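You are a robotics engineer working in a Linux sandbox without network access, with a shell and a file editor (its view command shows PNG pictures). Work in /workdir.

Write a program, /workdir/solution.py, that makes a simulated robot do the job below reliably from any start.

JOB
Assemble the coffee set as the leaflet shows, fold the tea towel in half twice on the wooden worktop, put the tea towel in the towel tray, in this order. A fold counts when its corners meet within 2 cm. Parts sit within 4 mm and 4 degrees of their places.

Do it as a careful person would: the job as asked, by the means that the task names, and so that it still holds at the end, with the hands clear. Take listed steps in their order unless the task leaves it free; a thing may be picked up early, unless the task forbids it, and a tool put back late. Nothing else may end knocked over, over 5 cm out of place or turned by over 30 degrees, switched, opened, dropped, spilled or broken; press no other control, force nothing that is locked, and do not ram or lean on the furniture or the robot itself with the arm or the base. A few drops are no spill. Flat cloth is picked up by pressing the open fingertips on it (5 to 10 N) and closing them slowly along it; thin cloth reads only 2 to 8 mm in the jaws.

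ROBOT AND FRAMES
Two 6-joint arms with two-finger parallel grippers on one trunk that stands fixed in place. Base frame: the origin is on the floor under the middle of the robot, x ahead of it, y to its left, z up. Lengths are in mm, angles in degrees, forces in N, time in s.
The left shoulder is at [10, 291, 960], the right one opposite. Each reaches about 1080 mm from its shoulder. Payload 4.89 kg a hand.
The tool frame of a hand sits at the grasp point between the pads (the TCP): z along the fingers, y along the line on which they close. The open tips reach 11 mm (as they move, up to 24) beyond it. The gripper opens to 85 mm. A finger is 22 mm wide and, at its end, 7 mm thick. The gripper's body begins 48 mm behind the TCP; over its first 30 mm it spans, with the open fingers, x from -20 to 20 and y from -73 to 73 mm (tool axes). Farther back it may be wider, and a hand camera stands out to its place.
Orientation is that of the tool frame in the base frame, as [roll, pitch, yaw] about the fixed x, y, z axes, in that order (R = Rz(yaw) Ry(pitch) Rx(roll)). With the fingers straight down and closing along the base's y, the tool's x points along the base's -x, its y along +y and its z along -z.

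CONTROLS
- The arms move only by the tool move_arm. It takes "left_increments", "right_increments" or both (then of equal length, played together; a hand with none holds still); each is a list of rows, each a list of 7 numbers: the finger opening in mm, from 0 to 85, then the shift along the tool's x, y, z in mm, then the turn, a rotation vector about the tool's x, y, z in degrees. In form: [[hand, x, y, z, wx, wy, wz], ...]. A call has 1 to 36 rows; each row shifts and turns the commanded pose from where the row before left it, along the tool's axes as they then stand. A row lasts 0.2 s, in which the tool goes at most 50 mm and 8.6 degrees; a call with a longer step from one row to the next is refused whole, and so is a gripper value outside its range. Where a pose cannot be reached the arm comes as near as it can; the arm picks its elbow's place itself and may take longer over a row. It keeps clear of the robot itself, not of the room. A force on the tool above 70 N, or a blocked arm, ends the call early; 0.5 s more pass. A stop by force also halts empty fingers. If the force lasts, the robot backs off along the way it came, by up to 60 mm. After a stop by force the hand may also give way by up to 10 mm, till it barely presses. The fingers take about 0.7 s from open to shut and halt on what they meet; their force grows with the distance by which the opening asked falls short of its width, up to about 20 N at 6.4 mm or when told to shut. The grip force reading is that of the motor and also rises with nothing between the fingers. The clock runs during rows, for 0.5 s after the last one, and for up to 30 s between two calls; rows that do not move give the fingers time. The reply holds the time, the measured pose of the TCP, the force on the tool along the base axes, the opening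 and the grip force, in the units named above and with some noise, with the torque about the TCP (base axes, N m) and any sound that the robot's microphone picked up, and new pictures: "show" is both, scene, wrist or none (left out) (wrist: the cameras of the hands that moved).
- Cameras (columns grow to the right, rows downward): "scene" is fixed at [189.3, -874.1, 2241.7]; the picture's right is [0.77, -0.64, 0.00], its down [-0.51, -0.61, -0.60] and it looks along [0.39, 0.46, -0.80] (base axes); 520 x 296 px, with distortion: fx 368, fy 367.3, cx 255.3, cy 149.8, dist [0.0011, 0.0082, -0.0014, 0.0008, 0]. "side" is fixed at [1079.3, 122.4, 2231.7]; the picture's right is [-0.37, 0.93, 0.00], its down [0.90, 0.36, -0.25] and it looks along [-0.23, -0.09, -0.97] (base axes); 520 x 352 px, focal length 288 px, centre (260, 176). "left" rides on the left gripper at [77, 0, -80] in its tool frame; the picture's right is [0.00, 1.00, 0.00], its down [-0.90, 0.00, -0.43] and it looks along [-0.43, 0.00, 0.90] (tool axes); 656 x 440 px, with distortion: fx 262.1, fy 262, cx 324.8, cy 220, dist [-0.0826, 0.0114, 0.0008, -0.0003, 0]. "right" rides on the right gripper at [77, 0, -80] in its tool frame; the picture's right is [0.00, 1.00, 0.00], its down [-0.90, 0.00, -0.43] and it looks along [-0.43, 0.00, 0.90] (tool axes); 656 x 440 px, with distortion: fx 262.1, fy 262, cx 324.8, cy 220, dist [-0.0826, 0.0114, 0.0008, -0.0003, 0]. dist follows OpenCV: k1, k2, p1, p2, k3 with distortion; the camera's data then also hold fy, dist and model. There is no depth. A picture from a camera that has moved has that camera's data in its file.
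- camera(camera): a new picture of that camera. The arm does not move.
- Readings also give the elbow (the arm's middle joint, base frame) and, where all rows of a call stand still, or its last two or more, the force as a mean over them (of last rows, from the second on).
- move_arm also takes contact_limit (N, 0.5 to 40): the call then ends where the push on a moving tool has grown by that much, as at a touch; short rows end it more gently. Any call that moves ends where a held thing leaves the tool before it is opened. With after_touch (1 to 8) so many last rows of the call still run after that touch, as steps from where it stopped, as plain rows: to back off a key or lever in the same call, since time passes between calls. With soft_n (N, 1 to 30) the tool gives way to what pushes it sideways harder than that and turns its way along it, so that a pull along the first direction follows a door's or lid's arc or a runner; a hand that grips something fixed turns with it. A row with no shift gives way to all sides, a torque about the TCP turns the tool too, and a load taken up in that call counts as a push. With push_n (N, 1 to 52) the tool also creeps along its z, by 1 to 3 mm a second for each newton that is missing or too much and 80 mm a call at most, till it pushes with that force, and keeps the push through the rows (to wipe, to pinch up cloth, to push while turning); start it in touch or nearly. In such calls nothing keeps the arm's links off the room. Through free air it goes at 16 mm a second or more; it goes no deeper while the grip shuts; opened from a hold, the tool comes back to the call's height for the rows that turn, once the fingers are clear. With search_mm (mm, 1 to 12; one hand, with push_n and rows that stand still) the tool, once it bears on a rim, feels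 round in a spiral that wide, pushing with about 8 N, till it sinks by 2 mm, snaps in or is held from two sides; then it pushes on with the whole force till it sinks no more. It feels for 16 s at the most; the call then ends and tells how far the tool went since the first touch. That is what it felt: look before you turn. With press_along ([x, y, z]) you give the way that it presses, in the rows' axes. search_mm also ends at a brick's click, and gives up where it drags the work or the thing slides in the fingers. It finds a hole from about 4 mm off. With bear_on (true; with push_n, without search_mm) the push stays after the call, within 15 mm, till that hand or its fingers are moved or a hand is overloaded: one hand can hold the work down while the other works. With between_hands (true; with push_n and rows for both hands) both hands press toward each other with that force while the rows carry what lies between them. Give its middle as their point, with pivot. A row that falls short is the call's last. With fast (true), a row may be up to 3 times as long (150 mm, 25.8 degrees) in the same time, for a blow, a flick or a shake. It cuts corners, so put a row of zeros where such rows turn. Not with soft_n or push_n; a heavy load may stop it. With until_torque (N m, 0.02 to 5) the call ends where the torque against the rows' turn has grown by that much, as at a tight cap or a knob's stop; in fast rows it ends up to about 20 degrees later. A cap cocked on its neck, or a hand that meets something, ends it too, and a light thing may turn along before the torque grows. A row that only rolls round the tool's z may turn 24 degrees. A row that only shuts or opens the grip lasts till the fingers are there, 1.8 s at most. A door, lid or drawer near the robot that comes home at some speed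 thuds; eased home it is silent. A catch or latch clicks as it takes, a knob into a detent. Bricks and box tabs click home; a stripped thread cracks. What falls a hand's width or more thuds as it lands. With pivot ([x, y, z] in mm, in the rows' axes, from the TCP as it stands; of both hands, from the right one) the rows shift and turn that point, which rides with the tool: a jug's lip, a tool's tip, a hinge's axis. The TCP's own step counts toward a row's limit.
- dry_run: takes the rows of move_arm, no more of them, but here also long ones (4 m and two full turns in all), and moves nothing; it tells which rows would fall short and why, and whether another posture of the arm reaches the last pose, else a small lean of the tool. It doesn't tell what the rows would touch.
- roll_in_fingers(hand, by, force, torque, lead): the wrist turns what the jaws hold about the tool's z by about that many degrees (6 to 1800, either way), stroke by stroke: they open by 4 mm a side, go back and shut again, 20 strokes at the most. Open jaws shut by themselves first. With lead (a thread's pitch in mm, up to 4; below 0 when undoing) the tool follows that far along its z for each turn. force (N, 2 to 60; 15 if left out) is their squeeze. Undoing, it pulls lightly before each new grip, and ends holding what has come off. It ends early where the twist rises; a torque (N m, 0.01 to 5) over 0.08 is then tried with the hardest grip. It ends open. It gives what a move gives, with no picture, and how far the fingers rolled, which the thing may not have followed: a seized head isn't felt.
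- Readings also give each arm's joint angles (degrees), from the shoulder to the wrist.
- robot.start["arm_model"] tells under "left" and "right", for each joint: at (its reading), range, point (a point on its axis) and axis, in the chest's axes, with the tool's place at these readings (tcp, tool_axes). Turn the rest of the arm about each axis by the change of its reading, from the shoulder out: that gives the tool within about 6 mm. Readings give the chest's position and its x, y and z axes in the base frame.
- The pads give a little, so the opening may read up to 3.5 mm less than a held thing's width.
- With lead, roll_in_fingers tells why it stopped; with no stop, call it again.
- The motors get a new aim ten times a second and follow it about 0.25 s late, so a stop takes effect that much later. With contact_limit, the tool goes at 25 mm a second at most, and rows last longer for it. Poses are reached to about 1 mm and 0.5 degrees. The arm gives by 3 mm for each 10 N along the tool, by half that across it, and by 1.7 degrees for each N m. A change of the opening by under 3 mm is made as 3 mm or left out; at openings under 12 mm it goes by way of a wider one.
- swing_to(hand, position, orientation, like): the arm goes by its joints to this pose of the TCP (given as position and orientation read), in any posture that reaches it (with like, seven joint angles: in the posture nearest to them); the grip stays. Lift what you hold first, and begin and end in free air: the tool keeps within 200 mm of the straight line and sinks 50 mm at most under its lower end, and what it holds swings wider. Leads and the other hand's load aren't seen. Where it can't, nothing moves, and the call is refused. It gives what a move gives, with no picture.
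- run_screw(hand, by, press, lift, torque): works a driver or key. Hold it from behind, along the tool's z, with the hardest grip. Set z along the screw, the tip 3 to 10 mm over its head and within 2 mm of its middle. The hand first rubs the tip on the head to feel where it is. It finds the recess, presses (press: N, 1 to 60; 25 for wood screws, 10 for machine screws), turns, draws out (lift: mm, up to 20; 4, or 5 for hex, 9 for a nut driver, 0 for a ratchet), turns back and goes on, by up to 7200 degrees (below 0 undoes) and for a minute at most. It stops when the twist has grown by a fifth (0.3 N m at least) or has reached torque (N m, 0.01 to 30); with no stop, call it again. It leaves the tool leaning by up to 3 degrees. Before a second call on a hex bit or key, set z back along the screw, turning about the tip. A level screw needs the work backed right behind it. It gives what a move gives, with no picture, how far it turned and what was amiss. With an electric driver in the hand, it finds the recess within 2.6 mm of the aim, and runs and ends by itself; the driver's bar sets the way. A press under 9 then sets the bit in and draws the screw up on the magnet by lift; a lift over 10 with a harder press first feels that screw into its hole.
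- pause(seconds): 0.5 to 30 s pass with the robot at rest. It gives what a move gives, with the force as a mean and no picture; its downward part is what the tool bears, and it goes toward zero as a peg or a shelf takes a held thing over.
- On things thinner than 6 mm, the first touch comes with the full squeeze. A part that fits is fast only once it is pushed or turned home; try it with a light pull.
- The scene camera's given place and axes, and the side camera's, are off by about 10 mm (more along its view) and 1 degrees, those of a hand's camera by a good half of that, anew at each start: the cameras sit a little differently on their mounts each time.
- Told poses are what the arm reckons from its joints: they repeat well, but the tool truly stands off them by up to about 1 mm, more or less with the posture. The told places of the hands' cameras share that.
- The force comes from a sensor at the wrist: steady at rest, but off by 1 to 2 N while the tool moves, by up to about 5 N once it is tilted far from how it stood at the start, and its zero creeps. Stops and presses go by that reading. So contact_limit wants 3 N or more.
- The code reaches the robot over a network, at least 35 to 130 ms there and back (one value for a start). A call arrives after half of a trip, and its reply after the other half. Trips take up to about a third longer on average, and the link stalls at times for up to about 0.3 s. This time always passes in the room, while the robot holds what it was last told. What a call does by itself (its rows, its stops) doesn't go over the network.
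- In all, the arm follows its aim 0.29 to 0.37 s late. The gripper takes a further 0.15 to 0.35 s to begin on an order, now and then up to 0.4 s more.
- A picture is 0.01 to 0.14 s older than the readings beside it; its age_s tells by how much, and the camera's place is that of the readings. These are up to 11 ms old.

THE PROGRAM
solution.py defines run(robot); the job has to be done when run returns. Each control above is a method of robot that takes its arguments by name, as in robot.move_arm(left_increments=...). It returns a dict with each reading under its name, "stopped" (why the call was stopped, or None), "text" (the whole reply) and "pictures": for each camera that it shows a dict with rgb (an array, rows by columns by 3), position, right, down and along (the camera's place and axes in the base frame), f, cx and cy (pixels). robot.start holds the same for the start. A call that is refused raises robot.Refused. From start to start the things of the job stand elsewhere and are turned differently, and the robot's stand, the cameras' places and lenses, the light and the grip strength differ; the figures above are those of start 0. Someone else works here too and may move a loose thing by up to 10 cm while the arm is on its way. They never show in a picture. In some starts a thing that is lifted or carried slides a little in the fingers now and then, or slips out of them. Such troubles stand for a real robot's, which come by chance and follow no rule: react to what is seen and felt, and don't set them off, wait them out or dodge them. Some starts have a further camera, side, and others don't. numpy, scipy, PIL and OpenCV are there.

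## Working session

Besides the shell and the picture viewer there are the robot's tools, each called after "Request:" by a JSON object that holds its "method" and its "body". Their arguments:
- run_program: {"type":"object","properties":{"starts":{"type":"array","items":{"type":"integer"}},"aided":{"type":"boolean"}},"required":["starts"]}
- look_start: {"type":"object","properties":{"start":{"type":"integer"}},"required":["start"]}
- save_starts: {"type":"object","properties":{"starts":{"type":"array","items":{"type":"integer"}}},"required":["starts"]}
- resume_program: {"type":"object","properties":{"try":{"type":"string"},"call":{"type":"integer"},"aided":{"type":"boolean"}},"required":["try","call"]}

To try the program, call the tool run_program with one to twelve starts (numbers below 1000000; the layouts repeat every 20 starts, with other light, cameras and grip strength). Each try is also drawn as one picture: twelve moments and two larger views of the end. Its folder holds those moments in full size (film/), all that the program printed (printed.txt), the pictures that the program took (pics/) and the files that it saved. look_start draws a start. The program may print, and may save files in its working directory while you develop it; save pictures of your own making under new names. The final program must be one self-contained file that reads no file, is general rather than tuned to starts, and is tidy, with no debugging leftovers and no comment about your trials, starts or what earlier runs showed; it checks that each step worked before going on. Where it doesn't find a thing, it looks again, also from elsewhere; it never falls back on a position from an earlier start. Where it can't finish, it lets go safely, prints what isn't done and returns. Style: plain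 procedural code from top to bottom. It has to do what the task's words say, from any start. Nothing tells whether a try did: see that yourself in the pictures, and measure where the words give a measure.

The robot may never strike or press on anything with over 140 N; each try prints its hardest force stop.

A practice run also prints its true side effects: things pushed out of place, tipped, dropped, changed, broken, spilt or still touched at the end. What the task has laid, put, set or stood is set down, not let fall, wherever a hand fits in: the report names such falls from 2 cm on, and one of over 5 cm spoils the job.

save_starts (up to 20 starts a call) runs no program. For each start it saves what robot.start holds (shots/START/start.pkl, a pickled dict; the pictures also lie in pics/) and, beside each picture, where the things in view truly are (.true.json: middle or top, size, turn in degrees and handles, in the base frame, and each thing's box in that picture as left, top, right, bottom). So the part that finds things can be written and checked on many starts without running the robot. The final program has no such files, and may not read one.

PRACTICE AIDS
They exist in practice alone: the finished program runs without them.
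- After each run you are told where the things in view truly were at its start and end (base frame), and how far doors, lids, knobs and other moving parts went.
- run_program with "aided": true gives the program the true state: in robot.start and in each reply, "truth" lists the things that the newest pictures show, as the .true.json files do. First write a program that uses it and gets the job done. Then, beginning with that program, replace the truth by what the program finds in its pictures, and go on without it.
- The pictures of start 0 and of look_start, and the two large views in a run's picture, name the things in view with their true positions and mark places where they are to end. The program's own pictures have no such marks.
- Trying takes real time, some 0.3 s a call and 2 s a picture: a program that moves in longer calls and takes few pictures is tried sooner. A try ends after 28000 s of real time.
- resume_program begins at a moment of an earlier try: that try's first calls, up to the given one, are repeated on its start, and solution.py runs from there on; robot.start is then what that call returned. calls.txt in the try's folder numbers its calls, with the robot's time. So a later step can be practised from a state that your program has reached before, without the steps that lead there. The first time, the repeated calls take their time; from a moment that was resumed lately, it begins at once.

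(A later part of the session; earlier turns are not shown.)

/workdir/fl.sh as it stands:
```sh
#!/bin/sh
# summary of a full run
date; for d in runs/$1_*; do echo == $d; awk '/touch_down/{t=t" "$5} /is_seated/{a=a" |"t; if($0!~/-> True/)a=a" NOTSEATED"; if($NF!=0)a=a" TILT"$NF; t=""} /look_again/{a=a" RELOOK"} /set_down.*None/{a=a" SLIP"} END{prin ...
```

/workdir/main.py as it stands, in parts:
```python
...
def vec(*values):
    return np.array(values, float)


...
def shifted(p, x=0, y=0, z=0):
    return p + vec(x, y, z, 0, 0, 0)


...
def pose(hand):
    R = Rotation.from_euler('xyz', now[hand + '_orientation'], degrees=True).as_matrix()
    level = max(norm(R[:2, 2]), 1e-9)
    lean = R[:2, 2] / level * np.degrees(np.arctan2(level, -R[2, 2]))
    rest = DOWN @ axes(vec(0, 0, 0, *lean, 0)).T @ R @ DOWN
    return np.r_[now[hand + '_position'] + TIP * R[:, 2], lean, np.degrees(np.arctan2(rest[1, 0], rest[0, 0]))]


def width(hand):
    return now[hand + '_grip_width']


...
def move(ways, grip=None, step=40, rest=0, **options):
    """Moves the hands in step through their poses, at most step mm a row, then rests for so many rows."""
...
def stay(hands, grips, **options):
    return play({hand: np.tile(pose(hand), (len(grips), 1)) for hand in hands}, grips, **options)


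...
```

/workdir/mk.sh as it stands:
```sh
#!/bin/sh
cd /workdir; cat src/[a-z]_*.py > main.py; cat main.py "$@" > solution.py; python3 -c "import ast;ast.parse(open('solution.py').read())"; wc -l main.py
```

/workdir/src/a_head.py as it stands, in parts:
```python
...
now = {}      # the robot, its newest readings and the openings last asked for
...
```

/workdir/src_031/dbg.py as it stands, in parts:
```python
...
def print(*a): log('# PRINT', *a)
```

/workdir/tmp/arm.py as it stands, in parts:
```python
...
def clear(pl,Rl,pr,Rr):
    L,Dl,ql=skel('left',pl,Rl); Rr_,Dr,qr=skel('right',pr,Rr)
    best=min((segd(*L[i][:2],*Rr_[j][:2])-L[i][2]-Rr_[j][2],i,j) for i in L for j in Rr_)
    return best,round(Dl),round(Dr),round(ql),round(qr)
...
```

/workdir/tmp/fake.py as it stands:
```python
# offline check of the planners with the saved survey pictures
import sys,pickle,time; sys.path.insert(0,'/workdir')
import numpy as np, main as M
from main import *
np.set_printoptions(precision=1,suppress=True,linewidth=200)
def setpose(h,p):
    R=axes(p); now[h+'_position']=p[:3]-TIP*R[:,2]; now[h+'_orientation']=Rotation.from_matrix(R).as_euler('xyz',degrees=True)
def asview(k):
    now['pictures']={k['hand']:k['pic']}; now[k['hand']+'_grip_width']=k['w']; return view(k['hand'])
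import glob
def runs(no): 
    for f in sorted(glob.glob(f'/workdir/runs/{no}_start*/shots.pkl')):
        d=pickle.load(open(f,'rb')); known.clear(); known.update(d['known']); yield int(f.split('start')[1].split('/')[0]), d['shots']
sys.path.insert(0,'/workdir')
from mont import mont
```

View /workdir/runs/032_start1001/film.png

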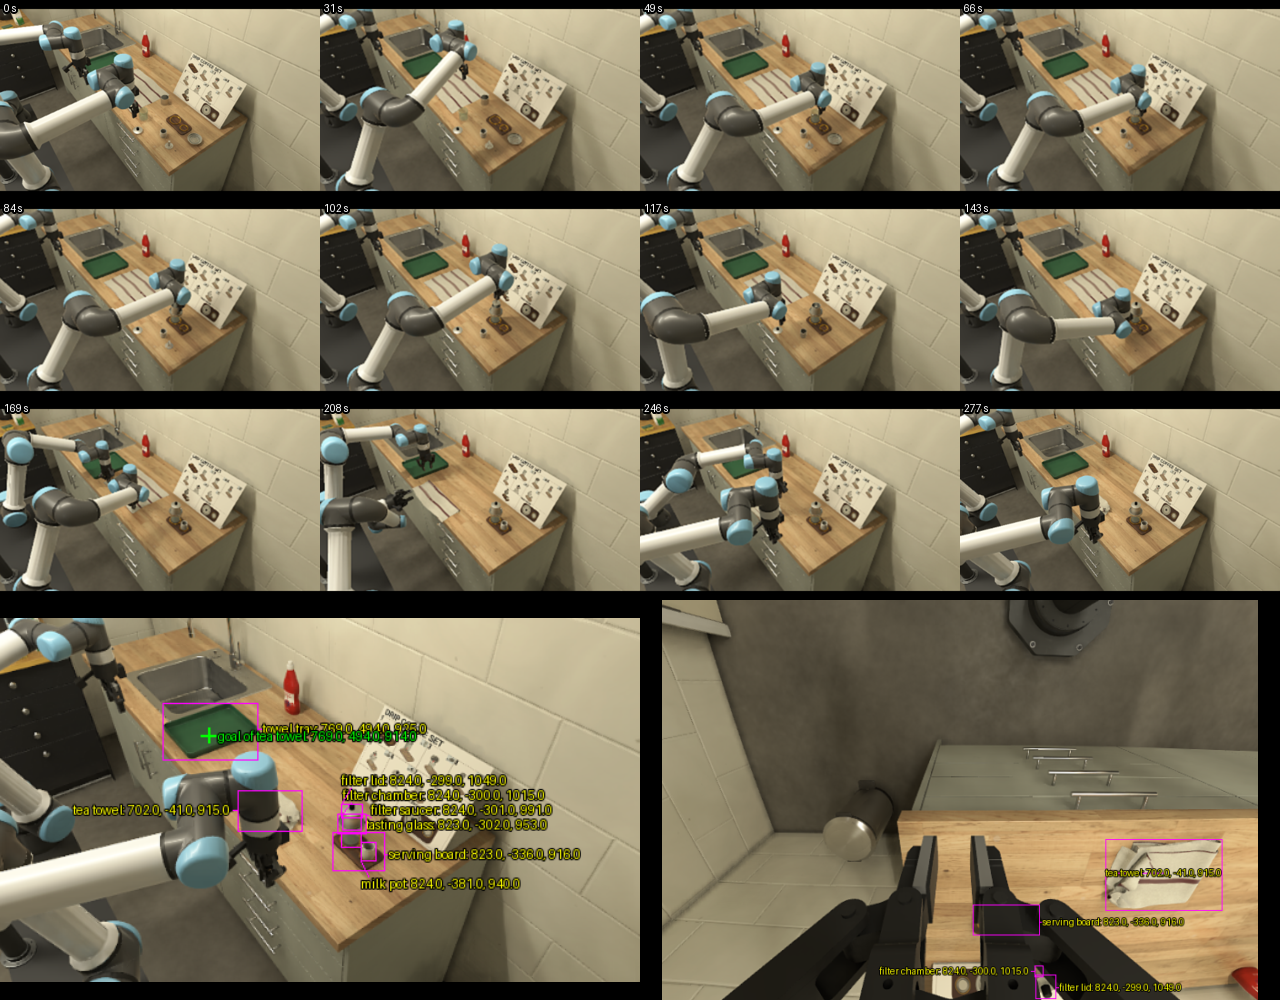

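```bash
cd /workdir; ls runs/032_start1001/pics | tail -14; cat tmp/t14.py; tail -42 runs/032_start1001/calls.txt | cut -c1-200
```

```text
108_left.json
108_left.png
108_right.json
108_right.png
126_left.json
126_left.png
133_left.json
133_left.png
134_left.json
134_left.png
135_left.json
135_left.png
136_left.json
136_left.png
from fake import *
import sys
ims=[]
want=[int(a) for a in sys.argv[2].split(',')]
for no,shots in runs(sys.argv[1]):
    if no not in want: continue
    S=[k for k in shots if k['tag'].startswith('see_stack')]
    for j in sys.argv[3].split(','):
        if int(j)>=len(S): continue
        k=S[int(j)]
        v=asview(k); c=np.array(k['truth']['tea towel']['own_corners'],float)
        lo=np.r_[c[0,0]-40, c[0,1]-40]
        P=plane(lo,lo+(240,290),0.7,TABLE+14)
        im=sample(v['rgb'],project(v,P)).copy()
        for j,q in enumerate(c): cv2.circle(im,tuple(np.int32((q[:2]-lo)[::-1]/0.7)),2,[(255,0,0),(0,200,0),(0,0,255),(255,0,255)][j],-1)
        im=im[::-1,::-1,::-1].copy(); cv2.putText(im,str(no),(4,14),0,0.5,(0,255,255),1); ims.append(im)
mont('m.png',ims,int(sys.argv[4]) if len(sys.argv)>4 else 3)
67 154.4 s move_arm
68 155.5 s move_arm
69 157.3 s move_arm
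70 160.2 s move_arm
71 163.1 s move_arm
72 167.7 s move_arm
73 169.3 s move_arm
74 172.1 s move_arm
75 173.7 s move_arm
76 177.4 s move_arm
77 181.5 s move_arm
78 183.1 s move_arm
79 186.8 s move_arm
80 191.9 s move_arm
81 193.5 s move_arm
82 196.5 s move_arm
83 201.0 s move_arm
84 207.9 s move_arm
85 209.6 s move_arm
86 212.2 s move_arm
87 219.6 s move_arm
88 221.7 s move_arm
89 223.3 s move_arm
90 226.1 s move_arm
91 233.6 s move_arm
92 235.0 s move_arm
93 237.0 s move_arm
94 238.3 s move_arm
95 240.5 s move_arm
96 246.3 s move_arm
97 250.1 s move_arm
98 252.5 s move_arm
99 254.1 s move_arm
100 255.6 s move_arm
101 258.6 s move_arm
102 260.4 s move_arm
103 264.5 s move_arm
104 268.6 s move_arm
105 270.2 s move_arm
106 272.0 s move_arm
107 273.5 s move_arm
108 277.0 s move_arm
```

```bash
cd /workdir; python3 -c "
import cv2,numpy as np
d='runs/032_start1001/pics/'
ims=[cv2.imread(d+n+'_left.png') for n in ('108','126','134','135')]
cv2.imwrite('tmp/m.png',np.vstack([np.hstack(ims[:2]),np.hstack(ims[2:])]))"
```

```text
(no output)
```

View /workdir/tmp/m.png

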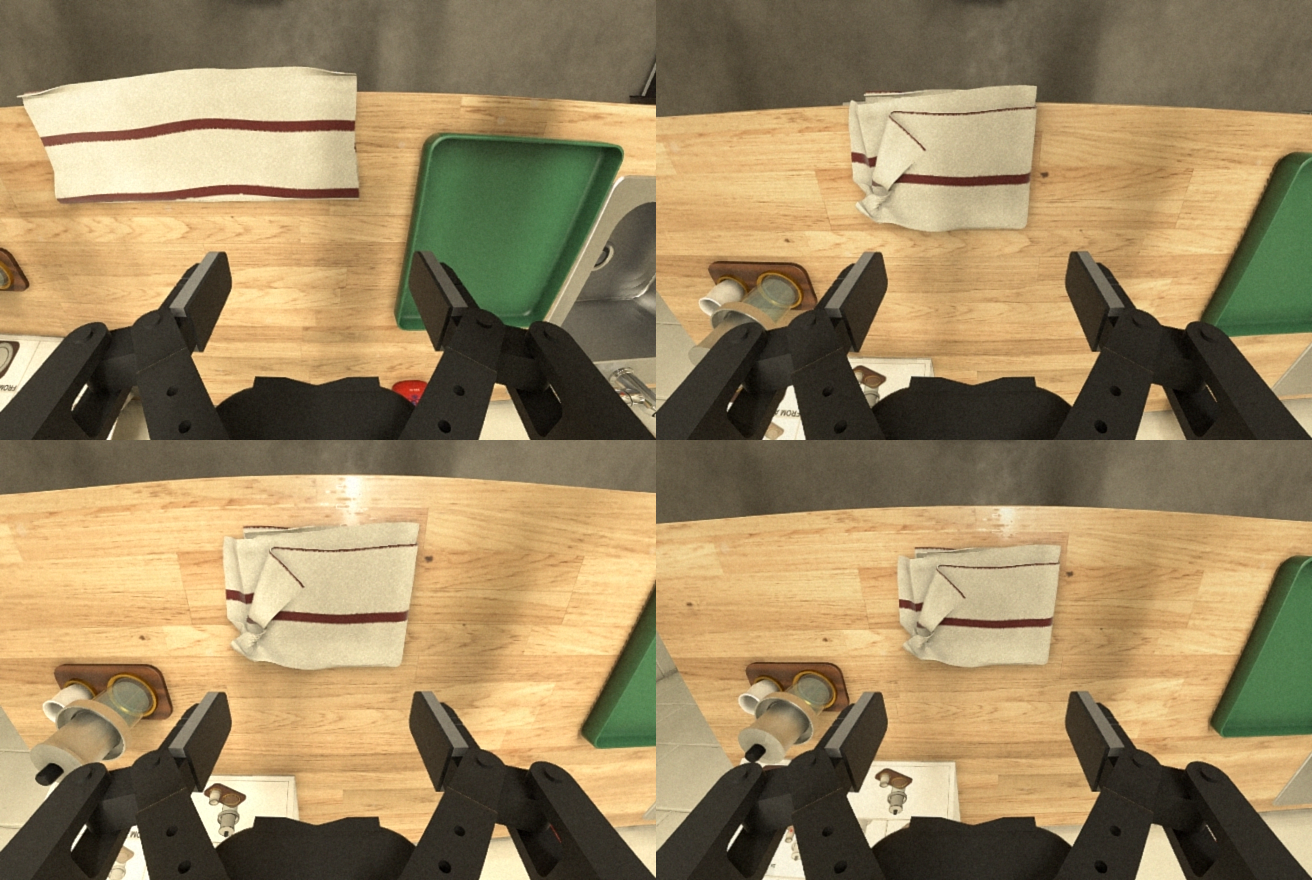

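```bash
cd /workdir; for r in 029 030 031 032; do for d in runs/${r}_*; do echo -n "$d "; grep -E "play take_hems|# take_hems" $d/log.txt | sed "s/.*'F', /F/; s/.*take_hems right ->//; s/cpu [0-9.]*//" | tr '\n' ' '; grep -E "pinch \[left\] 30" $d/log.txt | sed 's/.*cpu [0-9.]*//' | tr '\n' ' ';  grep -m1 "see_stack" $d/log.txt | sed 's/.*TRUE//; s/.*cpu.*//'; done; done; grep -h find_front runs/032*/log.txt
```

```text
runs/029_start265 F[0.2, -2.3, -2.1], 'w', 50.3)  True  2.3  [2.0]  c0(-5,-66,1) c1(+5,+2,12) c2(-16,-2,4) c3(-13,+4,16) top 30 MAX 21
runs/029_start268 F[1.6, 0.2, 4.4], 'w', 50.1)  True  2.4  [8.1]  c0(-9,-126,-9) c1(-2,+4,5) c2(-15,+3,0) c3(-11,+5,9) top 19 MAX 15
runs/029_start269 F[-1.1, 1.2, -1.5], 'w', 50.4)  True  2.3  [7.9]  c0(-7,-123,-16) c1(-7,+1,-4) c2(-15,-5,-12) c3(-9,-4,4) top 18 MAX 16
runs/029_start270 F[1.9, -5.3, -0.3], 'w', 50.5)  True  2.5  [4.3]  c0(-9,-120,-5) c1(+1,+1,9) c2(-17,-7,3) c3(-13,-2,11) top 25 MAX 20
runs/029_start271 F[0.8, -1.3, -0.3], 'w', 50.0)  True  2.4  [6.8]  c0(-9,-129,-15) c1(-5,+2,-1) c2(-13,+0,-7) c3(-11,+6,2) top 23 MAX 13
runs/029_start272 F[-0.1, -2.8, 0.2], 'w', 50.4)  True  2.4  [8.4]  c0(-12,-135,-14) c1(-3,+3,2) c2(-19,+16,-1) c3(-10,+9,6) top 21 MAX 25
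runs/029_start273 F[-0.2, 1.7, -0.9], 'w', 50.0)  True  3.2  [4.4]  c0(-3,-95,0) c1(+6,+4,11) c2(-14,+0,-2) c3(-12,+0,16) top 22 MAX 20
runs/029_start275 F[1.1, 1.8, -0.5], 'w', 50.4)  True  2.4  [7.7]  c0(-12,-127,-8) c1(+0,+4,6) c2(-14,+6,1) c3(-8,+10,11) top 19 MAX 15
runs/029_start277 F[-0.3, 2.4, -0.9], 'w', 50.3)  True  2.2  [5.2]  c0(-9,-118,-10) c1(+0,+3,6) c2(-16,+5,-1) c3(-11,+5,10) top 20 MAX 17
runs/029_start279 F[-1.7, 2.7, -0.3], 'w', 50.0)  True  8.4  [5.2]  c0(-10,-69,-12) c1(-1,+2,3) c2(-7,-8,-1) c3(+121,+91,9) top 22 MAX 162
runs/030_start320 F[-1.0, -2.8, -0.7], 'w', 49.9)  True  2.3  [2.3]  c0(-13,-113,-9) c1(-5,+2,0) c2(-8,-6,-2) c3(-1,-5,6) top 21 MAX 10
runs/030_start322 F[-2.1, -1.3, -1.6], 'w', 50.4)  True  2.4  [8.4]  c0(-15,-173,-18) c1(-4,+2,-4) c2(-5,-2,-3) c3(-2,+2,7) top 24 MAX 5
runs/030_start326 F[-0.3, -1.8, 0.1], 'w', 50.3)  True  2.3  [3.5]  c0(-11,-115,-11) c1(-4,+3,1) c2(-10,+2,0) c3(-6,-4,4) top 23 MAX 10
runs/030_start340 F[3.4, 1.9, -1.4], 'w', 50.4)  True  6.8  [8.5]  c0(-8,-128,-6) c1(-2,+4,6) c2(+4,-14,-3) c3(-4,-3,8) top 26 MAX 19
runs/030_start342 F[0.0, 1.5, 0.5], 'w', 50.3)  True  6.2  [8.2]  c0(-9,-159,-11) c1(-1,+3,4) c2(-12,+13,-3) c3(-12,+20,6) top 23 MAX 23
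runs/030_start346 F[0.5, 2.1, 6.6], 'w', 49.9)  True  2.4  [7.7]  c0(-14,-117,-14) c1(-1,+2,2) c2(-6,-2,0) c3(-2,+1,8) top 23 MAX 6
runs/030_start360 F[-3.4, -3.3, 2.2], 'w', 50.4)  True  2.4  [7.7]  c0(-11,-125,-16) c1(-4,+3,-1) c2(-10,+0,-4) c3(-7,+2,5) top 21 MAX 10
runs/030_start362 F[-3.8, 1.3, 2.9], 'w', 50.0)  True  2.2  [7.0]  c0(-15,-176,-18) c1(-4,+4,-4) c2(-6,+5,-4) c3(-5,+10,4) top 21 MAX 11
runs/030_start366 F[5.0, -3.0, 0.0], 'w', 50.1)  True  2.5  [7.6]  c0(-13,-128,-19) c1(-5,+3,-5) c2(-11,+5,-8) c3(-10,+7,1) top 21 MAX 12
runs/030_start380 F[-0.9, 1.3, -0.9], 'w', 49.9)  True  2.4  [3.2]  c0(-5,-108,-16) c1(-8,+2,-4) c2(-18,-8,-20) c3(-26,-1,-9) top 17 MAX 26
runs/030_start382 F[-0.7, -1.8, -0.8], 'w', 50.4)  True  2.3  [8.1]  c0(-12,-161,-22) c1(-7,+4,-7) c2(-4,+10,-5) c3(-9,+20,1) top 26 MAX 22
runs/030_start386 F[4.3, 2.4, 1.6], 'w', 50.4)  True  7.3  [3.1]  c0(-9,-117,-17) c1(-9,+2,-6) c2(-16,+7,-13) c3(-14,+10,-3) top 20 MAX 17
runs/031_start400 F[-2.6, 0.1, -7.2], 'w', 50.4)  True  7.2  [8.0]  c0(-9,-129,-12) c1(-3,+3,2) c2(-7,+1,2) c3(-2,+9,9) top 23 MAX 9
runs/031_start402 F[-3.3, -2.7, -1.1], 'w', 49.9)  True  2.3  [2.1]  c0(-11,-164,-9) c1(-3,+4,4) c2(-8,-5,0) c3(-4,-5,8) top 18 MAX 10
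runs/031_start406 F[0.5, 1.3, 2.1], 'w', 50.4)  True  2.4  [7.6]  c0(-13,-126,-15) c1(-5,+4,-3) c2(-9,+3,-5) c3(-8,+11,5) top 22 MAX 14
runs/031_start420 F[-0.6, 0.2, -0.4], 'w', 50.0)  True  2.3  [4.3]  c0(-14,-114,-16) c1(-4,+4,-2) c2(-4,-6,-3) c3(+3,-5,6) top 26 MAX 11
runs/031_start422 F[-2.2, -1.4, -0.5], 'w', 50.4)  True  2.3  [3.1]  c0(-8,-162,-5) c1(-5,+4,5) c2(-16,-7,1) c3(-11,-5,10) top 21 MAX 17
runs/031_start426 F[0.1, -0.2, 6.0], 'w', 50.4)  True  6.8  [8.1]  c0(-10,-116,-8) c1(-3,+5,4) c2(-5,-9,2) c3(+0,-5,9) top 23 MAX 14
runs/031_start440 F[-0.3, 2.9, 0.7], 'w', 50.4)  True  2.8  [3.6]  c0(-13,-121,-8) c1(-2,+2,6) c2(-9,+3,4) c3(+1,+1,11) top 20 MAX 10
runs/031_start442 F[1.5, 0.8, 0.5], 'w', 50.3)  True  2.2  [4.8]  c0(-12,-169,-13) c1(-3,+3,1) c2(-9,-2,0) c3(-2,+0,6) top 22 MAX 9
runs/031_start446 F[0.8, 0.7, -0.7], 'w', 49.9)  True  2.9  [4.8]  c0(-16,-115,-12) c1(-1,+3,2) c2(+1,+5,4) c3(+6,-3,6) top 24 MAX 9
runs/031_start460 F[-3.2, 0.6, -1.0], 'w', 50.5)  True  2.4  [2.7]  c0(-7,-116,-7) c1(-8,+5,1) c2(-12,-7,-5) c3(-8,-6,5) top 19 MAX 14
runs/031_start462 F[-2.2, 1.6, 0.8], 'w', 50.6)  True  2.9  [2.9]  c0(-10,-162,-8) c1(-4,+4,4) c2(-9,-8,1) c3(-6,-6,8) top 19 MAX 13
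runs/031_start466 F[0.3, -1.2, 0.3], 'w', 50.4)  True  2.3  [7.1]  c0(-11,-114,-15) c1(-5,+2,-1) c2(-8,-9,-8) c3(-4,-8,5) top 20 MAX 12
runs/032_start1000 F[-1.1, 2.6, 4.0], 'w', 50.1)  True  2.5  [7.3] 
runs/032_start1001 F[3.7, 0.3, 0.8], 'w', 50.2)  True  7.3  [5.0] 
runs/032_start1002 F[0.9, 3.9, 1.3], 'w', 50.3)  True  2.2  [7.8] 
runs/032_start1003 F[-0.8, 0.2, 0.9], 'w', 50.0)  True  2.3  [3.6] 
runs/032_start1004 F[-0.5, -2.2, -0.9], 'w', 50.4)  True  2.4  [8.4] 
runs/032_start1006 F[4.3, 2.3, 1.2], 'w', 50.4)  True  2.4  [7.7] 
runs/032_start1007 F[5.1, 1.9, 0.7], 'w', 50.5)  True  2.5  [1.9] 
runs/032_start1014 F[-3.9, -0.5, 0.1], 'w', 50.4)  True  2.3  [3.2] 
runs/032_start1016 F[0.3, -4.2, -0.4], 'w', 50.3)  True  2.7  [4.8] 
runs/032_start1018 F[4.3, 1.4, 2.1], 'w', 50.0)  True  2.8  [5.6] 
  18.1 # find_front_edge -> 574.00 cpu 0.2 None
  18.4 # find_front_edge -> 575.00 cpu 0.2 None
  18.0 # find_front_edge -> 575.00 cpu 0.2 None
  18.4 # find_front_edge -> 575.00 cpu 0.2 None
  17.8 # find_front_edge -> 574.00 cpu 0.2 None
  18.5 # find_front_edge -> 575.00 cpu 0.2 None
  18.2 # find_front_edge -> 575.00 cpu 0.2 None
  18.1 # find_front_edge -> 576.00 cpu 0.2 None
  18.0 # find_front_edge -> 575.00 cpu 0.2 None
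  17.1 # find_front_edge -> 573.00 cpu 0.2 None
```

```bash
cd /workdir; cat > tmp/probe.py <<'E'

def run(robot):
    now.clear(); now.update(robot.start, robot=robot, left_asked=46, right_asked=50)
    def snap(n):
        r = robot.camera(camera='right'); cv2.imwrite(n+'.png', r['pictures']['right']['rgb'][..., ::-1])
        t = [k for k in r.get('truth', []) if k['name'] == 'tea towel']
        print(n, pose('right'), width('right'), t and t[0]['own_corners'])
    snap('p0')
    hem = vec(573, 274.8, 913, 88, 0, 90)
    move({'right': shifted(hem, -20)}, step=10); snap('p1')
    move({'right': hem}, step=10, contact_limit=6); snap('p2')
    stay(['right'], [34, 34]); snap('p3')
    stay(['right'], [22, 22]); snap('p4')
    stay(['right'], [12, 0, 0]); snap('p5')
E
./mk.sh tmp/probe.py
```

```text
983 main.py
```

Request:
{"method": "resume_program", "body": {"try": "runs/032_start1001", "call": 85, "aided": true}}

```text
start 1001: the program ran to its end; ended at 219 s after 11 calls; force stops 0; side effects: tea towel is still touched; picture: runs/033_start1001/film.png
truly, at the start (base frame, mm): serving board middle [823.0, -336.0, 916.0], turned -90.0 degrees; tasting glass middle [685.0, -167.0, 945.0], turned 176.0 degrees; filter saucer middle [814.0, -481.0, 919.0], turned 101.0 degrees; filter chamber middle [874.0, -136.0, 936.0], turned -98.0 degrees; filter press middle [677.0, -425.0, 931.0], turned 18.0 degrees; filter lid middle [600.0, -231.0, 923.0], turned 169.0 degrees; milk pot middle [695.0, -351.0, 932.0], turned -22.0 degrees; tea towel middle [806.0, 114.0, 911.0], its own corners [[650.0, -93.0, 911.0], [952.0, -92.0, 911.0], [955.0, 311.0, 911.0], [654.0, 310.0, 911.0]], 100% lying open; wooden worktop top [890.0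, 41.0, 910.0], turned -90.0 degrees; towel tray top [769.0, 494.0, 914.0], turned -91.0 degrees
truly, at the end (base frame, mm): serving board middle [823.0, -336.0, 916.0], turned -90.0 degrees; tasting glass middle [823.0, -302.0, 953.0], turned 176.0 degrees; filter saucer middle [824.0, -301.0, 991.0], turned 61.0 degrees; filter chamber middle [824.0, -300.0, 1015.0], turned -98.0 degrees; filter press middle [823.0, -300.0, 1013.0], turned 18.0 degrees; filter lid middle [824.0, -299.0, 1049.0], turned 168.0 degrees; milk pot middle [824.0, -381.0, 940.0], turned 48.0 degrees; tea towel middle [629.0, 93.0, 912.0], its own corners [[561.0, -114.0, 904.0], [565.0, -110.0, 918.0], [554.0, 289.0, 913.0], [561.0, 289.0, 913.0]], 53% lying open; wooden worktop top [890.0, 41.0, 910.0], turned -90.0 degrees; towel tray top [769.0, 494.0, 914.0], turned -91.0 degrees; towel tray middle [769.0, 494.0, 925.0], turned -91.0 degrees
truly, parts that move: top sink unit drawer slides from 0 (shut) to 475 (open) mm: 0 at the start, 0 to 0 on the way, 0 at the end; second sink unit drawer slides from 0 (shut) to 475 (open) mm: 0 at the start, 0 to 0 on the way, 0 at the end; third sink unit drawer slides from 0 (shut) to 475 (open) mm: 0 at the start, 0 to 0 on the way, 0 at the end
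p0 [ 5.27185343e+02  2.75358138e+02  9.14162412e+02  8.79998660e+01
 -1.53588896e-01  8.99000000e+01] 50.2 [[561.0, -114.0, 904.0], [566.0, -110.0, 918.0], [558.0, 288.0, 919.0], [561.0, 289.0, 908.0]]
p1 [5.53686769e+02 2.74941865e+02 9.14104276e+02 8.80998658e+01
 1.53763429e-01 9.01000000e+01] 50.2 [[561.0, -114.0, 904.0], [566.0, -110.0, 918.0], [558.0, 288.0, 919.0], [561.0, 289.0, 908.0]]
p2 [5.73585343e+02 2.74841862e+02 9.12662412e+02 8.79998660e+01
 1.53588896e-01 9.01000000e+01] 50.2 [[561.0, -114.0, 904.0], [566.0, -110.0, 918.0], [558.0, 288.0, 919.0], [561.0, 289.0, 908.0]]
p3 [5.73586769e+02 2.74741865e+02 9.12704276e+02 8.80998658e+01
 1.53763429e-01 9.01000000e+01] 34.0 [[561.0, -114.0, 904.0], [566.0, -110.0, 918.0], [558.0, 288.0, 919.0], [561.0, 289.0, 908.0]]
p4 [5.73586769e+02 2.74741865e+02 9.12704276e+02 8.80998658e+01
 1.53763429e-01 9.01000000e+01] 22.1 [[561.0, -114.0, 904.0], [566.0, -110.0, 918.0], [558.0, 288.0, 919.0], [561.0, 289.0, 907.0]]
p5 [5.73585343e+02 2.74741862e+02 9.12662412e+02 8.79998660e+01
 1.53588896e-01 9.01000000e+01] 2.3 [[561.0, -114.0, 904.0], [565.0, -110.0, 918.0], [554.0, 289.0, 913.0], [561.0, 289.0, 913.0]]
```

```bash
cd /workdir; python3 -c "
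import cv2,numpy as np
d='runs/033_start1001/'
ims=[cv2.resize(cv2.imread(d+'p%d.png'%n)[100:400,170:490],None,fx=1.4,fy=1.4) for n in range(6)]
cv2.imwrite('tmp/m.png',np.vstack([np.hstack(ims[:3]),np.hstack(ims[3:])]))"
```

```text
(no output)
```

View /workdir/tmp/m.png

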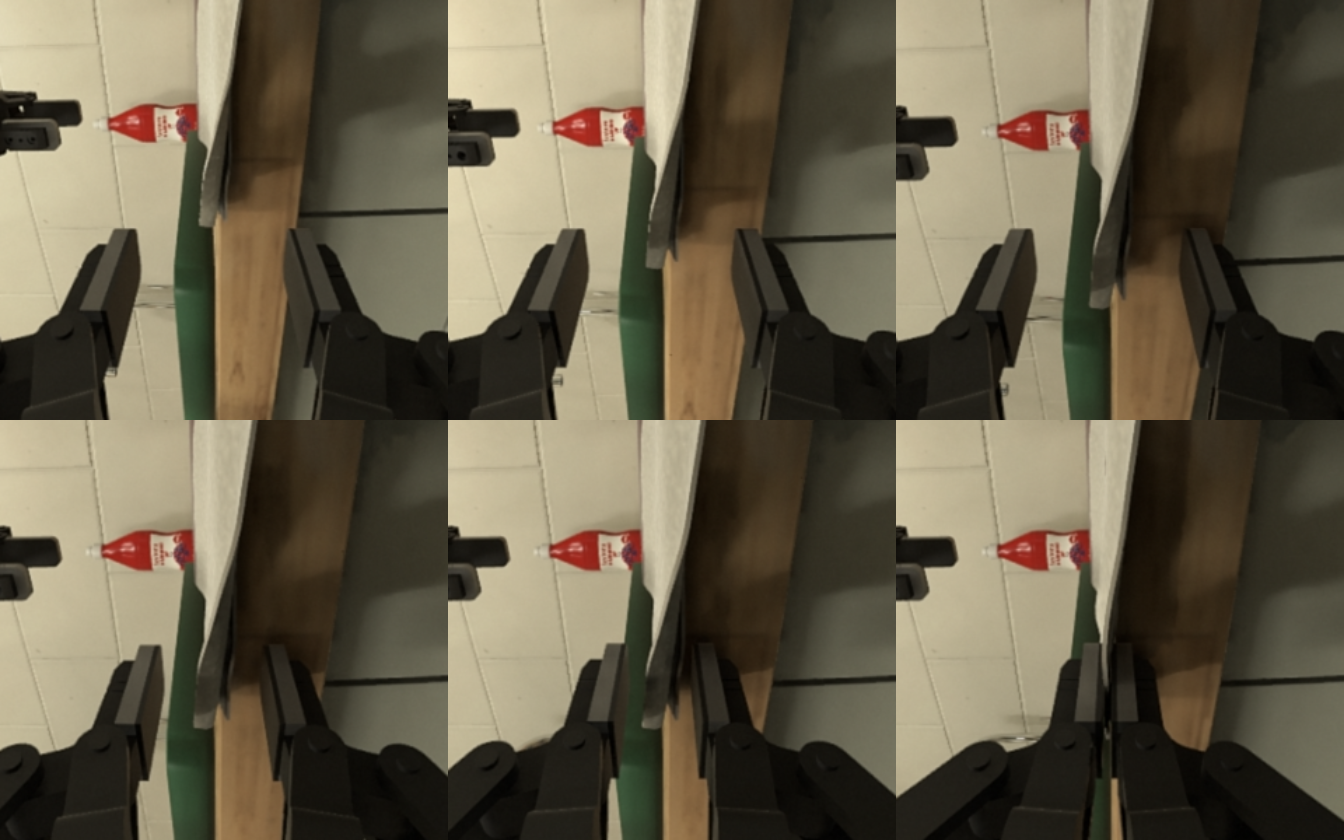

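```bash
cd /workdir; cat > tmp/probe.py <<'E'

def run(robot):
    np.set_printoptions(precision=1, suppress=True, linewidth=220)
    now.clear(); now.update(robot.start, robot=robot, left_asked=46, right_asked=0)
    def snap(n):
        r = robot.camera(camera='right'); cv2.imwrite(n+'.png', r['pictures']['right']['rgb'][..., ::-1])
        t = [k for k in r.get('truth', []) if k['name'] == 'tea towel']
        print(n, now['t'], pose('right'), width('right'), now['right_force'], now['right_grasp_force'], t and t[0]['own_corners'][2:])
    snap('p0')
    now.update(robot.pause(seconds=1)); snap('p1')
    stay(['right'], [20]); snap('p2')
    stay(['right'], [0]); snap('p3')
    stay(['right'], [20]); move({'right': shifted(pose('right'), -2)}); snap('p4')
    stay(['right'], [0]); snap('p5')
E
./mk.sh tmp/probe.py
```

```text
983 main.py
```

Request:
{"method": "resume_program", "body": {"try": "runs/032_start1001", "call": 87, "aided": true}}

```text
start 1001: the program ran to its end; ended at 228 s after 12 calls; force stops 0; side effects: tea towel is still touched; picture: runs/034_start1001/film.png
truly, at the start (base frame, mm): serving board middle [823.0, -336.0, 916.0], turned -90.0 degrees; tasting glass middle [685.0, -167.0, 945.0], turned 176.0 degrees; filter saucer middle [814.0, -481.0, 919.0], turned 101.0 degrees; filter chamber middle [874.0, -136.0, 936.0], turned -98.0 degrees; filter press middle [677.0, -425.0, 931.0], turned 18.0 degrees; filter lid middle [600.0, -231.0, 923.0], turned 169.0 degrees; milk pot middle [695.0, -351.0, 932.0], turned -22.0 degrees; tea towel middle [806.0, 114.0, 911.0], its own corners [[650.0, -93.0, 911.0], [952.0, -92.0, 911.0], [955.0, 311.0, 911.0], [654.0, 310.0, 911.0]], 100% lying open;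 wooden worktop top [890.0, 41.0, 910.0], turned -90.0 degrees; towel tray top [769.0, 494.0, 914.0], turned -91.0 degrees
truly, at the end (base frame, mm): serving board middle [823.0, -336.0, 916.0], turned -90.0 degrees; tasting glass middle [823.0, -302.0, 953.0], turned 176.0 degrees; filter saucer middle [824.0, -301.0, 991.0], turned 61.0 degrees; filter chamber middle [824.0, -300.0, 1015.0], turned -98.0 degrees; filter lid middle [824.0, -299.0, 1049.0], turned 168.0 degrees; milk pot middle [824.0, -381.0, 940.0], turned 48.0 degrees; tea towel middle [629.0, 94.0, 912.0], its own corners [[561.0, -114.0, 904.0], [565.0, -110.0, 918.0], [550.0, 289.0, 914.0], [561.0, 289.0, 914.0]], 53% lying open; wooden worktop top [890.0, 41.0, 910.0], turned -90.0 degrees; towel tray top [769.0, 494.0, 914.0], turned -91.0 degrees; towel tray middle [769.0, 494.0, 925.0], turned -91.0 degrees
p0 219.6 [573.6 274.9 913.5  88.1   0.2  90.1] 7.3 [3.5, 0.2, 0.8] 15.9 [[559.0, 288.0, 918.0], [561.0, 289.0, 911.0]]
p1 221.3 [573.6 274.9 913.5  88.1   0.2  90.1] 7.3 [3.7, 0.0, 0.7] 16.1 [[559.0, 288.0, 918.0], [561.0, 289.0, 911.0]]
p2 222.7 [573.6 274.9 913.5  88.1   0.2  90.1] 20.5 [3.4, 0.3, 0.8] 0.0 [[558.0, 288.0, 917.0], [561.0, 289.0, 908.0]]
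p3 224.2 [573.6 274.9 913.5  88.1   0.2  90.1] 2.3 [3.4, 0.2, 0.9] 29.6 [[552.0, 289.0, 914.0], [561.0, 289.0, 914.0]]
p4 226.9 [571.2 275.2 913.8  88.1   0.2  90.1] 20.5 [3.7, 0.5, 1.1] 0.0 [[551.0, 289.0, 912.0], [561.0, 289.0, 908.0]]
p5 228.4 [571.2 275.2 913.8  88.1   0.2  90.1] 2.3 [3.8, 0.5, 1.1] 29.6 [[550.0, 289.0, 914.0], [561.0, 289.0, 914.0]]
```

```bash
cd /workdir; python3 -c "
import cv2,numpy as np
d='runs/034_start1001/'
ims=[cv2.resize(cv2.imread(d+'p%d.png'%n)[180:380,240:410],None,fx=2.5,fy=2.5) for n in range(6)]
cv2.imwrite('tmp/m.png',np.vstack([np.hstack(ims[:3]),np.hstack(ims[3:])]))"
```

```text
(no output)
```

View /workdir/tmp/m.png

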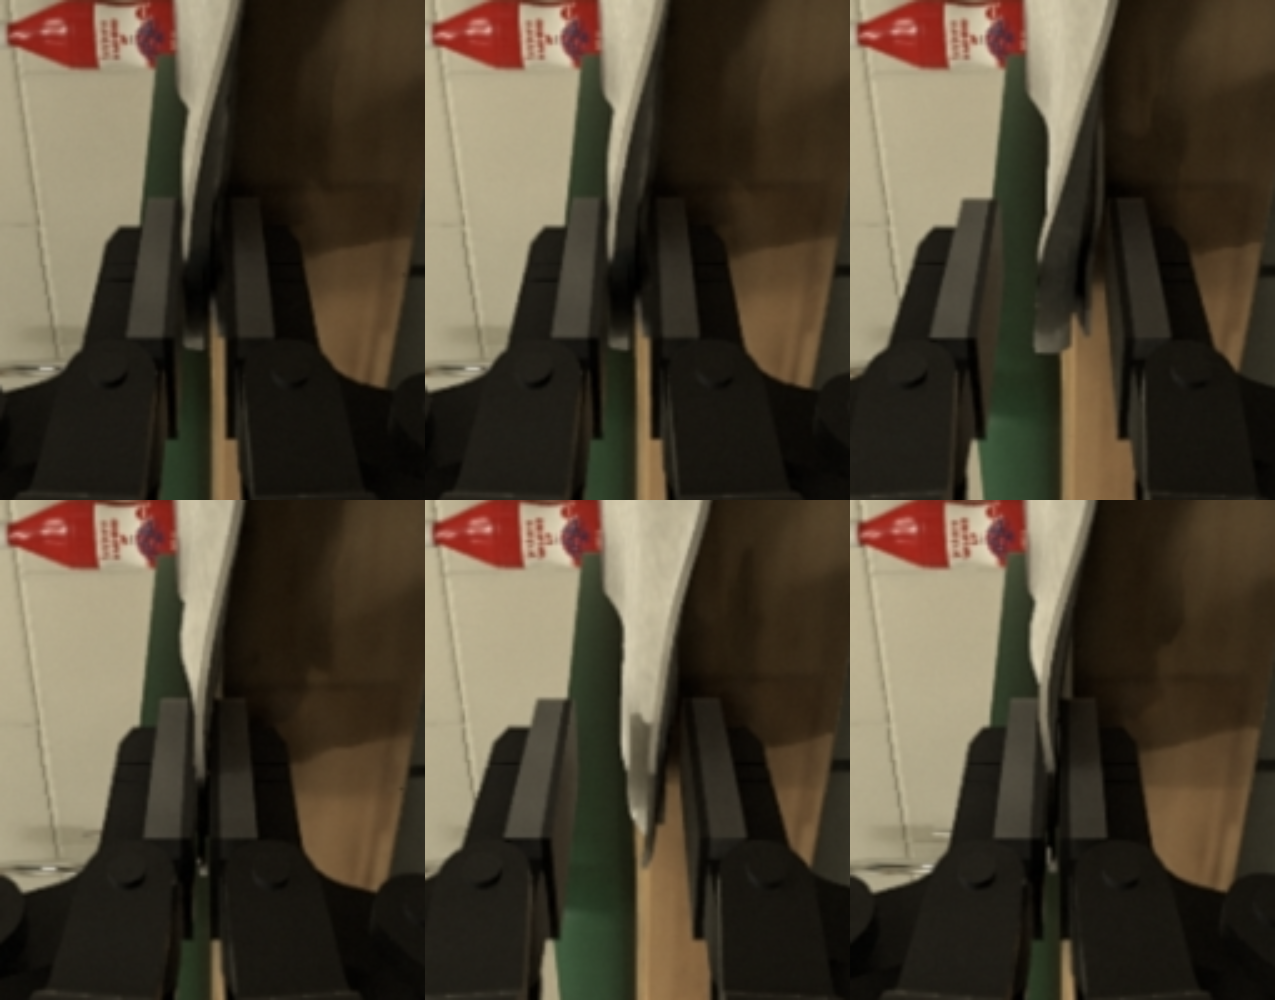

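```bash
cd /workdir; ./fl.sh 032 | grep -E "==|seat"; sed -n '1,/see_towel/p' runs/032_start1003/log.txt | cut -c1-220 | grep -v find_part
```

```text
== runs/032_start1000
   seat  RELOOK | -0.50 TILT] | 0.30 TILT] | -0.40 TILT0.] | 0.20 TILT] | 0.00 TILT] | 5.70 -0.00 TILT0.]
== runs/032_start1001
   seat  | -0.10 TILT] | 0.00 TILT0.] | -0.50 TILT] | -0.10 TILT] | -0.10 TILT0.] | 3.20 0.00 TILT]
== runs/032_start1002
   seat  | -0.20 TILT] | 0.20 TILT] | -0.30 TILT] | 0.30 TILT] | -0.30 TILT] | 7.30 8.10 7.10 7.60 7.10 7.20 7.50 TILT0.]
== runs/032_start1003
   seat  | -0.20 TILT] | 0.20 TILT] | -0.69 TILT] RELOOK SLIP RELOOK | 0.00 TILT] | 0.20 TILT0.] | 11.70 11.50 11.41 11.40 11.71 11.71 11.60 TILT0.]
== runs/032_start1004
   seat  | -0.20 TILT] | -0.00 TILT0.] | -0.18 TILT0.] | -0.40 TILT] | -0.40 TILT] | 6.90 5.90 5.20 5.80 5.50 5.60 5.80 TILT]
== runs/032_start1006
   seat  | -0.29 TILT] | 0.10 TILT0.] | -0.20 TILT] | -0.20 TILT0.] | -0.00 TILT] | 6.01 5.81 0.11 TILT]
== runs/032_start1007
   seat  | -0.20 TILT] | 0.20 TILT] | -0.50 TILT] | -0.10 TILT] | 0.20 TILT] | 0.20 TILT]
== runs/032_start1014
   seat  | 0.19 TILT] | 0.10 TILT0.] | -0.40 TILT] | 0.10 TILT] | -0.30 TILT] | 3.51 -0.09 TILT0.]
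== runs/032_start1016
   seat  | 0.10 TILT] | 0.20 TILT] | 5.20 4.90 4.90 4.90 5.10 5.00 4.90 TILT] | -0.30 TILT] | -0.10 TILT] | 3.40 -0.20 TILT]
== runs/032_start1018
   seat  | -0.20 TILT0.] | 0.20 TILT] | -0.40 TILT] | -0.09 TILT] | 0.20 TILT] | 0.10 TILT]
  18.4 # survey -> [D,D,D,D,D,D] cpu 0.3 
  18.4 # calibrate -> True cpu 3.4 ('[-0.1  3.6  1.9  0.1  0.1  0.3]', '[-0.2 -2.7 13.5  0.5  0.1  0. ]')
  18.4 # find_front_edge -> 575.00 cpu 0.2 None
  18.4 # find_board -> True cpu 1.1 
  18.4 # find_leaflet -> 957.50 cpu 0.0 None
  30.7 # plan_grip tasting glass -> [4,10,0] cpu 0.5 
  37.8   play pick tasting glass True None ('right', '[867.6 -93.5 943.9   4.1   0.5  10.3]', 'to', '[867.8 -93.4 943.2   3.9   0.7  10. ]', 'F', [0.0, 0.5, 1.4], 'w', 80.5)
  40.1 # pick tasting glass -> [4,0] cpu 0.9 ('', 56.3)
  45.5 # set_down tasting glass -> [ 801.4 -463.   952.3    4.     0.     0. ] cpu 0.0 
  45.5 # board_in_place tasting glass -> True cpu 0.0 
  47.9 # touch_down -> -0.20 cpu 0.0 
  54.2 # is_seated [D] tasting glass -> True cpu 0.1 seen [-0.5  0.   0. ] 
  54.2 # put tasting glass -> True cpu 0.2 
  54.2 # plan_grip filter saucer -> [0,0,0] cpu 0.4 
  60.5   play pick filter saucer True None ('right', '[ 649.9 -366.8  902.8   -0.    -0.1   -0.3]', 'to', '[ 650.  -367.   902.9    0.     0.     0. ]', 'F', [0.0, 0.4, 0.9], 'w', 84.8)
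  62.1 # pick filter saucer -> [0,0] cpu 1.0 ('', 79.6)
  66.0 # set_down filter saucer -> [ 801.4 -463.   975.2    0.     0.     0. ] cpu 0.0 
  66.0 # board_in_place filter saucer -> True cpu 0.0 
  67.2 # touch_down -> 0.20 cpu 0.0 
  72.2 # is_seated [D] filter saucer -> True cpu 0.1 seen [0.  1.5 0. ] 
  72.2 # put filter saucer -> True cpu 0.2 
  72.2 # plan_grip filter chamber -> [0,0,0] cpu 0.4 
  79.2   play pick filter chamber True None ('right', '[ 809.6 -202.9  931.7    0.2    0.2   -0.3]', 'to', '[ 809.5 -203.5  932.     0.     0.     0. ]', 'F', [0.3, -0.5, 0.0], 'w', 74.3)
  81.3 # pick filter chamber -> [0,0] cpu 0.7 ('', 51.7)
  85.7 # set_down filter chamber -> [ 801.4 -463.  1011.4    0.     0.     0. ] cpu 0.0 
  85.7 # board_in_place filter chamber -> True cpu 0.0 
  88.4 # touch_down -> -0.69 cpu 0.0 
  94.1 # is_seated [D] filter chamber -> True cpu 0.0 seen [-0.5  1.5  0. ] 
  94.1 # put filter chamber -> True cpu 0.2 
  94.1 # plan_grip filter press -> [0,0,0] cpu 0.4 
 100.7   play pick filter press True None ('right', '[ 875.2 -297.4  940.6    0.1   -0.3   -0. ]', 'to', '[ 875. -297.  941.    0.    0.    0.]', 'F', [-0.5, 0.4, 1.3], 'w', 36.4)
 105.1 # pick filter press -> None cpu 0.6 ('', 36.0)
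 123.5 # survey -> [D,D,D,D,D] cpu 0.2 
 123.5 # find_board -> True cpu 0.7 
 123.5 # look_again [filter press,filter lid,milk pot] -> None cpu 2.1 
 123.5 # plan_grip filter press -> [0,-70,0] cpu 0.3 
 132.9   play pick filter press True None ('right', '[ 821.2 -367.8  941.5    0.1    0.3  -70.1]', 'to', '[ 820.5 -368.   941.     0.     0.   -70. ]', 'F', [-0.2, -0.9, 1.1], 'w', 36.4)
 135.2 # pick filter press -> [0,0] cpu 0.6 ('', 11.5)
 137.3   play set_down filter press False stopped in row 7 (right hand): the held thing left the tool; the commanded pose is now the measured one ('right', '[ 816.4 -392.2 1060.7   -0.1    0.   -52.7]', 'to', '[ 801.5 -4
 137.3 # set_down filter press -> None cpu 0.0 
 139.4 # put filter press -> False cpu 0.0 
 157.9 # survey -> [D,D,D,D,D] cpu 0.2 
 157.9 # find_board -> True cpu 0.6 
 157.9 # look_again [filter press,filter lid,milk pot] -> None cpu 2.0 
 157.9 # plan_grip filter press -> [0,-80,0] cpu 0.4 
 167.4   play pick filter press True None ('right', '[ 820.7 -377.4  941.1   -0.1    0.1  -80.2]', 'to', '[ 820.5 -377.5  941.     0.     0.   -80. ]', 'F', [0.0, 0.0, 1.0], 'w', 36.4)
 169.5 # pick filter press -> [0,0] cpu 0.6 ('', 12.1)
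 173.7 # set_down filter press -> [ 801.3 -462.5 1023.4    0.     0.     0. ] cpu 0.0 
 173.7 # board_in_place filter press -> True cpu 0.0 
 178.3 # touch_down -> 0.00 cpu 0.0 
 186.1 # is_seated [D] filter press -> True cpu 0.0 seen [-0.5  1.5  0. ] 
 186.1 # put filter press -> True cpu 0.1 
 186.1 # plan_grip filter lid -> [0,0,0] cpu 0.4 
 193.3   play pick filter lid True None ('right', '[ 717.9 -150.3  925.5   -0.1   -0.3   -0.3]', 'to', '[ 717.5 -150.   926.     0.     0.     0. ]', 'F', [-0.1, -0.5, 0.8], 'w', 38.0)
 195.6 # pick filter lid -> [0,0] cpu 0.5 ('', 15.7)
 200.6 # set_down filter lid -> [ 801.8 -462.5 1051.     0.     0.     0. ] cpu 0.0 
 200.6 # board_in_place filter lid -> True cpu 0.0 
 203.1 # touch_down -> 0.20 cpu 0.0 
 208.9 # is_seated [D] filter lid -> True cpu 0.0 seen [0. 1. 0.] 
 208.9 # put filter lid -> True cpu 0.2 
 208.9 # plan_grip milk pot -> [2,0,-160] cpu 0.5 
 215.7   play pick milk pot True None ('right', '[ 779.6 -289.6  922.2    1.8   -0.1    0.2]', 'to', '[ 780.1 -289.   922.3    2.     0.     0. ]', 'F', [-0.2, 0.1, 0.8], 'w', 58.3)
 218.2 # pick milk pot -> [2,-160] cpu 0.6 ('', 36.0)
 224.6 # set_down milk pot -> [ 881.5 -459.8  930.4   -1.9   -0.7 -160. ] cpu 0.0 
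 224.6 # board_in_place milk pot -> True cpu 0.0 
 226.4 # touch_down -> 11.70 cpu 0.0 
 229.0 # touch_down -> 11.50 cpu 0.0 
 231.7 # touch_down -> 11.41 cpu 0.0 
 234.4 # touch_down -> 11.40 cpu 0.0 
 237.1 # touch_down -> 11.71 cpu 0.0 
 239.8 # touch_down -> 11.71 cpu 0.0 
 242.6 # touch_down -> 11.60 cpu 0.0 
 248.8 # is_seated [D] milk pot -> True cpu 0.0 seen [-1.  1.  0.] 
 248.8 # put milk pot -> True cpu 0.2 
 257.1 # see_towel -> (712,-53) (947,-48) (947,346) (722,347) cpu 0.2 
```

```bash
cd /workdir; for d in runs/*; do f=$d/log.txt; [ -f $f ] || continue; if grep -q "left the tool" $f; then echo "== $d"; grep -A12 "left the tool" $f | grep -E "left the tool|find_part|PRINT|is_seated" | cut -c1-230 | sed 's/the commanded pose is now the measured one//' | head -5; fi; done; echo; for r in $(ls runs | cut -c1-3 | sort -u); do echo -n "$r:$(grep -l 'put filter\|put tasting' runs/${r}_*/log.txt 2>/dev/null | wc -l) "; done
```

```text
== runs/005_start115
stopped: stopped in row 8 (left hand): the held thing left the tool; 
== runs/008_start186
stopped: stopped in row 9 (left hand): the held thing left the tool; 
== runs/008_start86
stopped: stopped in row 8 (left hand): the held thing left the tool; 
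== runs/015_start106
stopped: stopped in row 4 (left hand): the held thing left the tool; 
== runs/016_start26
stopped: stopped in row 4 (left hand): the held thing left the tool; 
== runs/020_start39
stopped: stopped in row 11 (right hand): the held thing left the tool; 
== runs/021_start49
 120.2   play set_down filter lid False stopped in row 11 (right hand): the held thing left the tool;  ('right', '[ 811.1 -258.7  996.1    8.1   -0.1   -0. ]', 'to', '[ 889.  -401.5 1071.7
 139.9 # find_part [D,D,D,D,D] filter lid -> True cpu 0.3 err [1.  0.5] z[910.0, 937.0] tilt 0
 139.9 # find_part [D,D,D,D,D] milk pot -> True cpu 0.3 err [0.5 0.5] z[910.0, 954.0] tilt 0
== runs/023_start22
  64.0   play fold_forward  False stopped in row 4 (left hand): the held thing left the tool;  ('left', '[822.2 229.2 961.4  -0.   -0.   90. ]', 'to', '[578.3 227.7 924.6   0.    0.   90. 
== runs/023_start46
  64.2   play fold_forward  False stopped in row 5 (left hand): the held thing left the tool;  ('left', '[817.2 278.  968.    0.   -0.4  90.2]', 'to', '[578.3 275.6 924.6   0.    0.   90. 
== runs/024_start46
  30.4   play  False stopped in row 4 (right hand): the held thing left the tool;  ('left', '[822.9 278.2 942.6   0.1   0.1  90.1]', 'to', '[808. 278. 981.   0.   0.  90.]', 'F', [-0.7, 0.
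  80.9   play  False stopped in row 6 (left hand): the held thing left the tool;  ('left', '[808.9 287.2 965.6  -0.1  -0.1  90.1]', 'to', '[804. 287. 981.   0.   0.  90.]', 'F', [-0.3, -0.
== runs/026_start40
 109.0   play fold_sideways  False stopped in row 19 (right hand): the held thing left the tool;  ('left', '[ 679.1   71.5 1032.8   -0.     0.1    4.5]', 'to', '[ 682. -118.  924.    0.   
 109.0 # PRINT Not done: no grip
== runs/028_start241
 302.2   play  False stopped in row 8 (left hand): the held thing left the tool;  ('left', '[734.9 579.6 941.7   0.3  -0.3  -1. ]', 'to', '[735.2 589.2 932.    0.   -0.   -0.9]', 'F', [1.3
 335.7 # PRINT Not done: put the tea towel in the tray (the tea towel could not be laid in the tray).
== runs/031_start426
 164.1   play  False stopped in row 13 (left hand): the held thing left the tool;  ('left', '[ 715.   196.5 1119.9   -0.    -0.3   -1.1]', 'to', '[ 724.2  374.4 1148.     0.    -0.    -1.5
 181.9 # PRINT Not done: put the tea towel in the tray (the tea towel was not found folded twice).
== runs/032_start1003
 137.3   play set_down filter press False stopped in row 7 (right hand): the held thing left the tool;  ('right', '[ 816.4 -392.2 1060.7   -0.1    0.   -52.7]', 'to', '[ 801.5 -463.  1091.
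 157.9 # find_part [D,D,D,D,D] filter press -> True cpu 0.4 
 157.9 # find_part [D,D,D,D,D] filter lid -> True cpu 0.4 
 157.9 # find_part [D,D,D,D,D] milk pot -> True cpu 0.4 

002:0 003:0 004:0 005:0 006:0 007:0 008:0 009:0 010:0 011:0 012:0 013:0 014:0 015:0 016:0 017:0 018:0 019:0 020:0 021:12 022:0 023:0 024:0 025:0 026:0 027:0 028:10 029:10 030:0 031:0 032:10 033:0 034:0 
```

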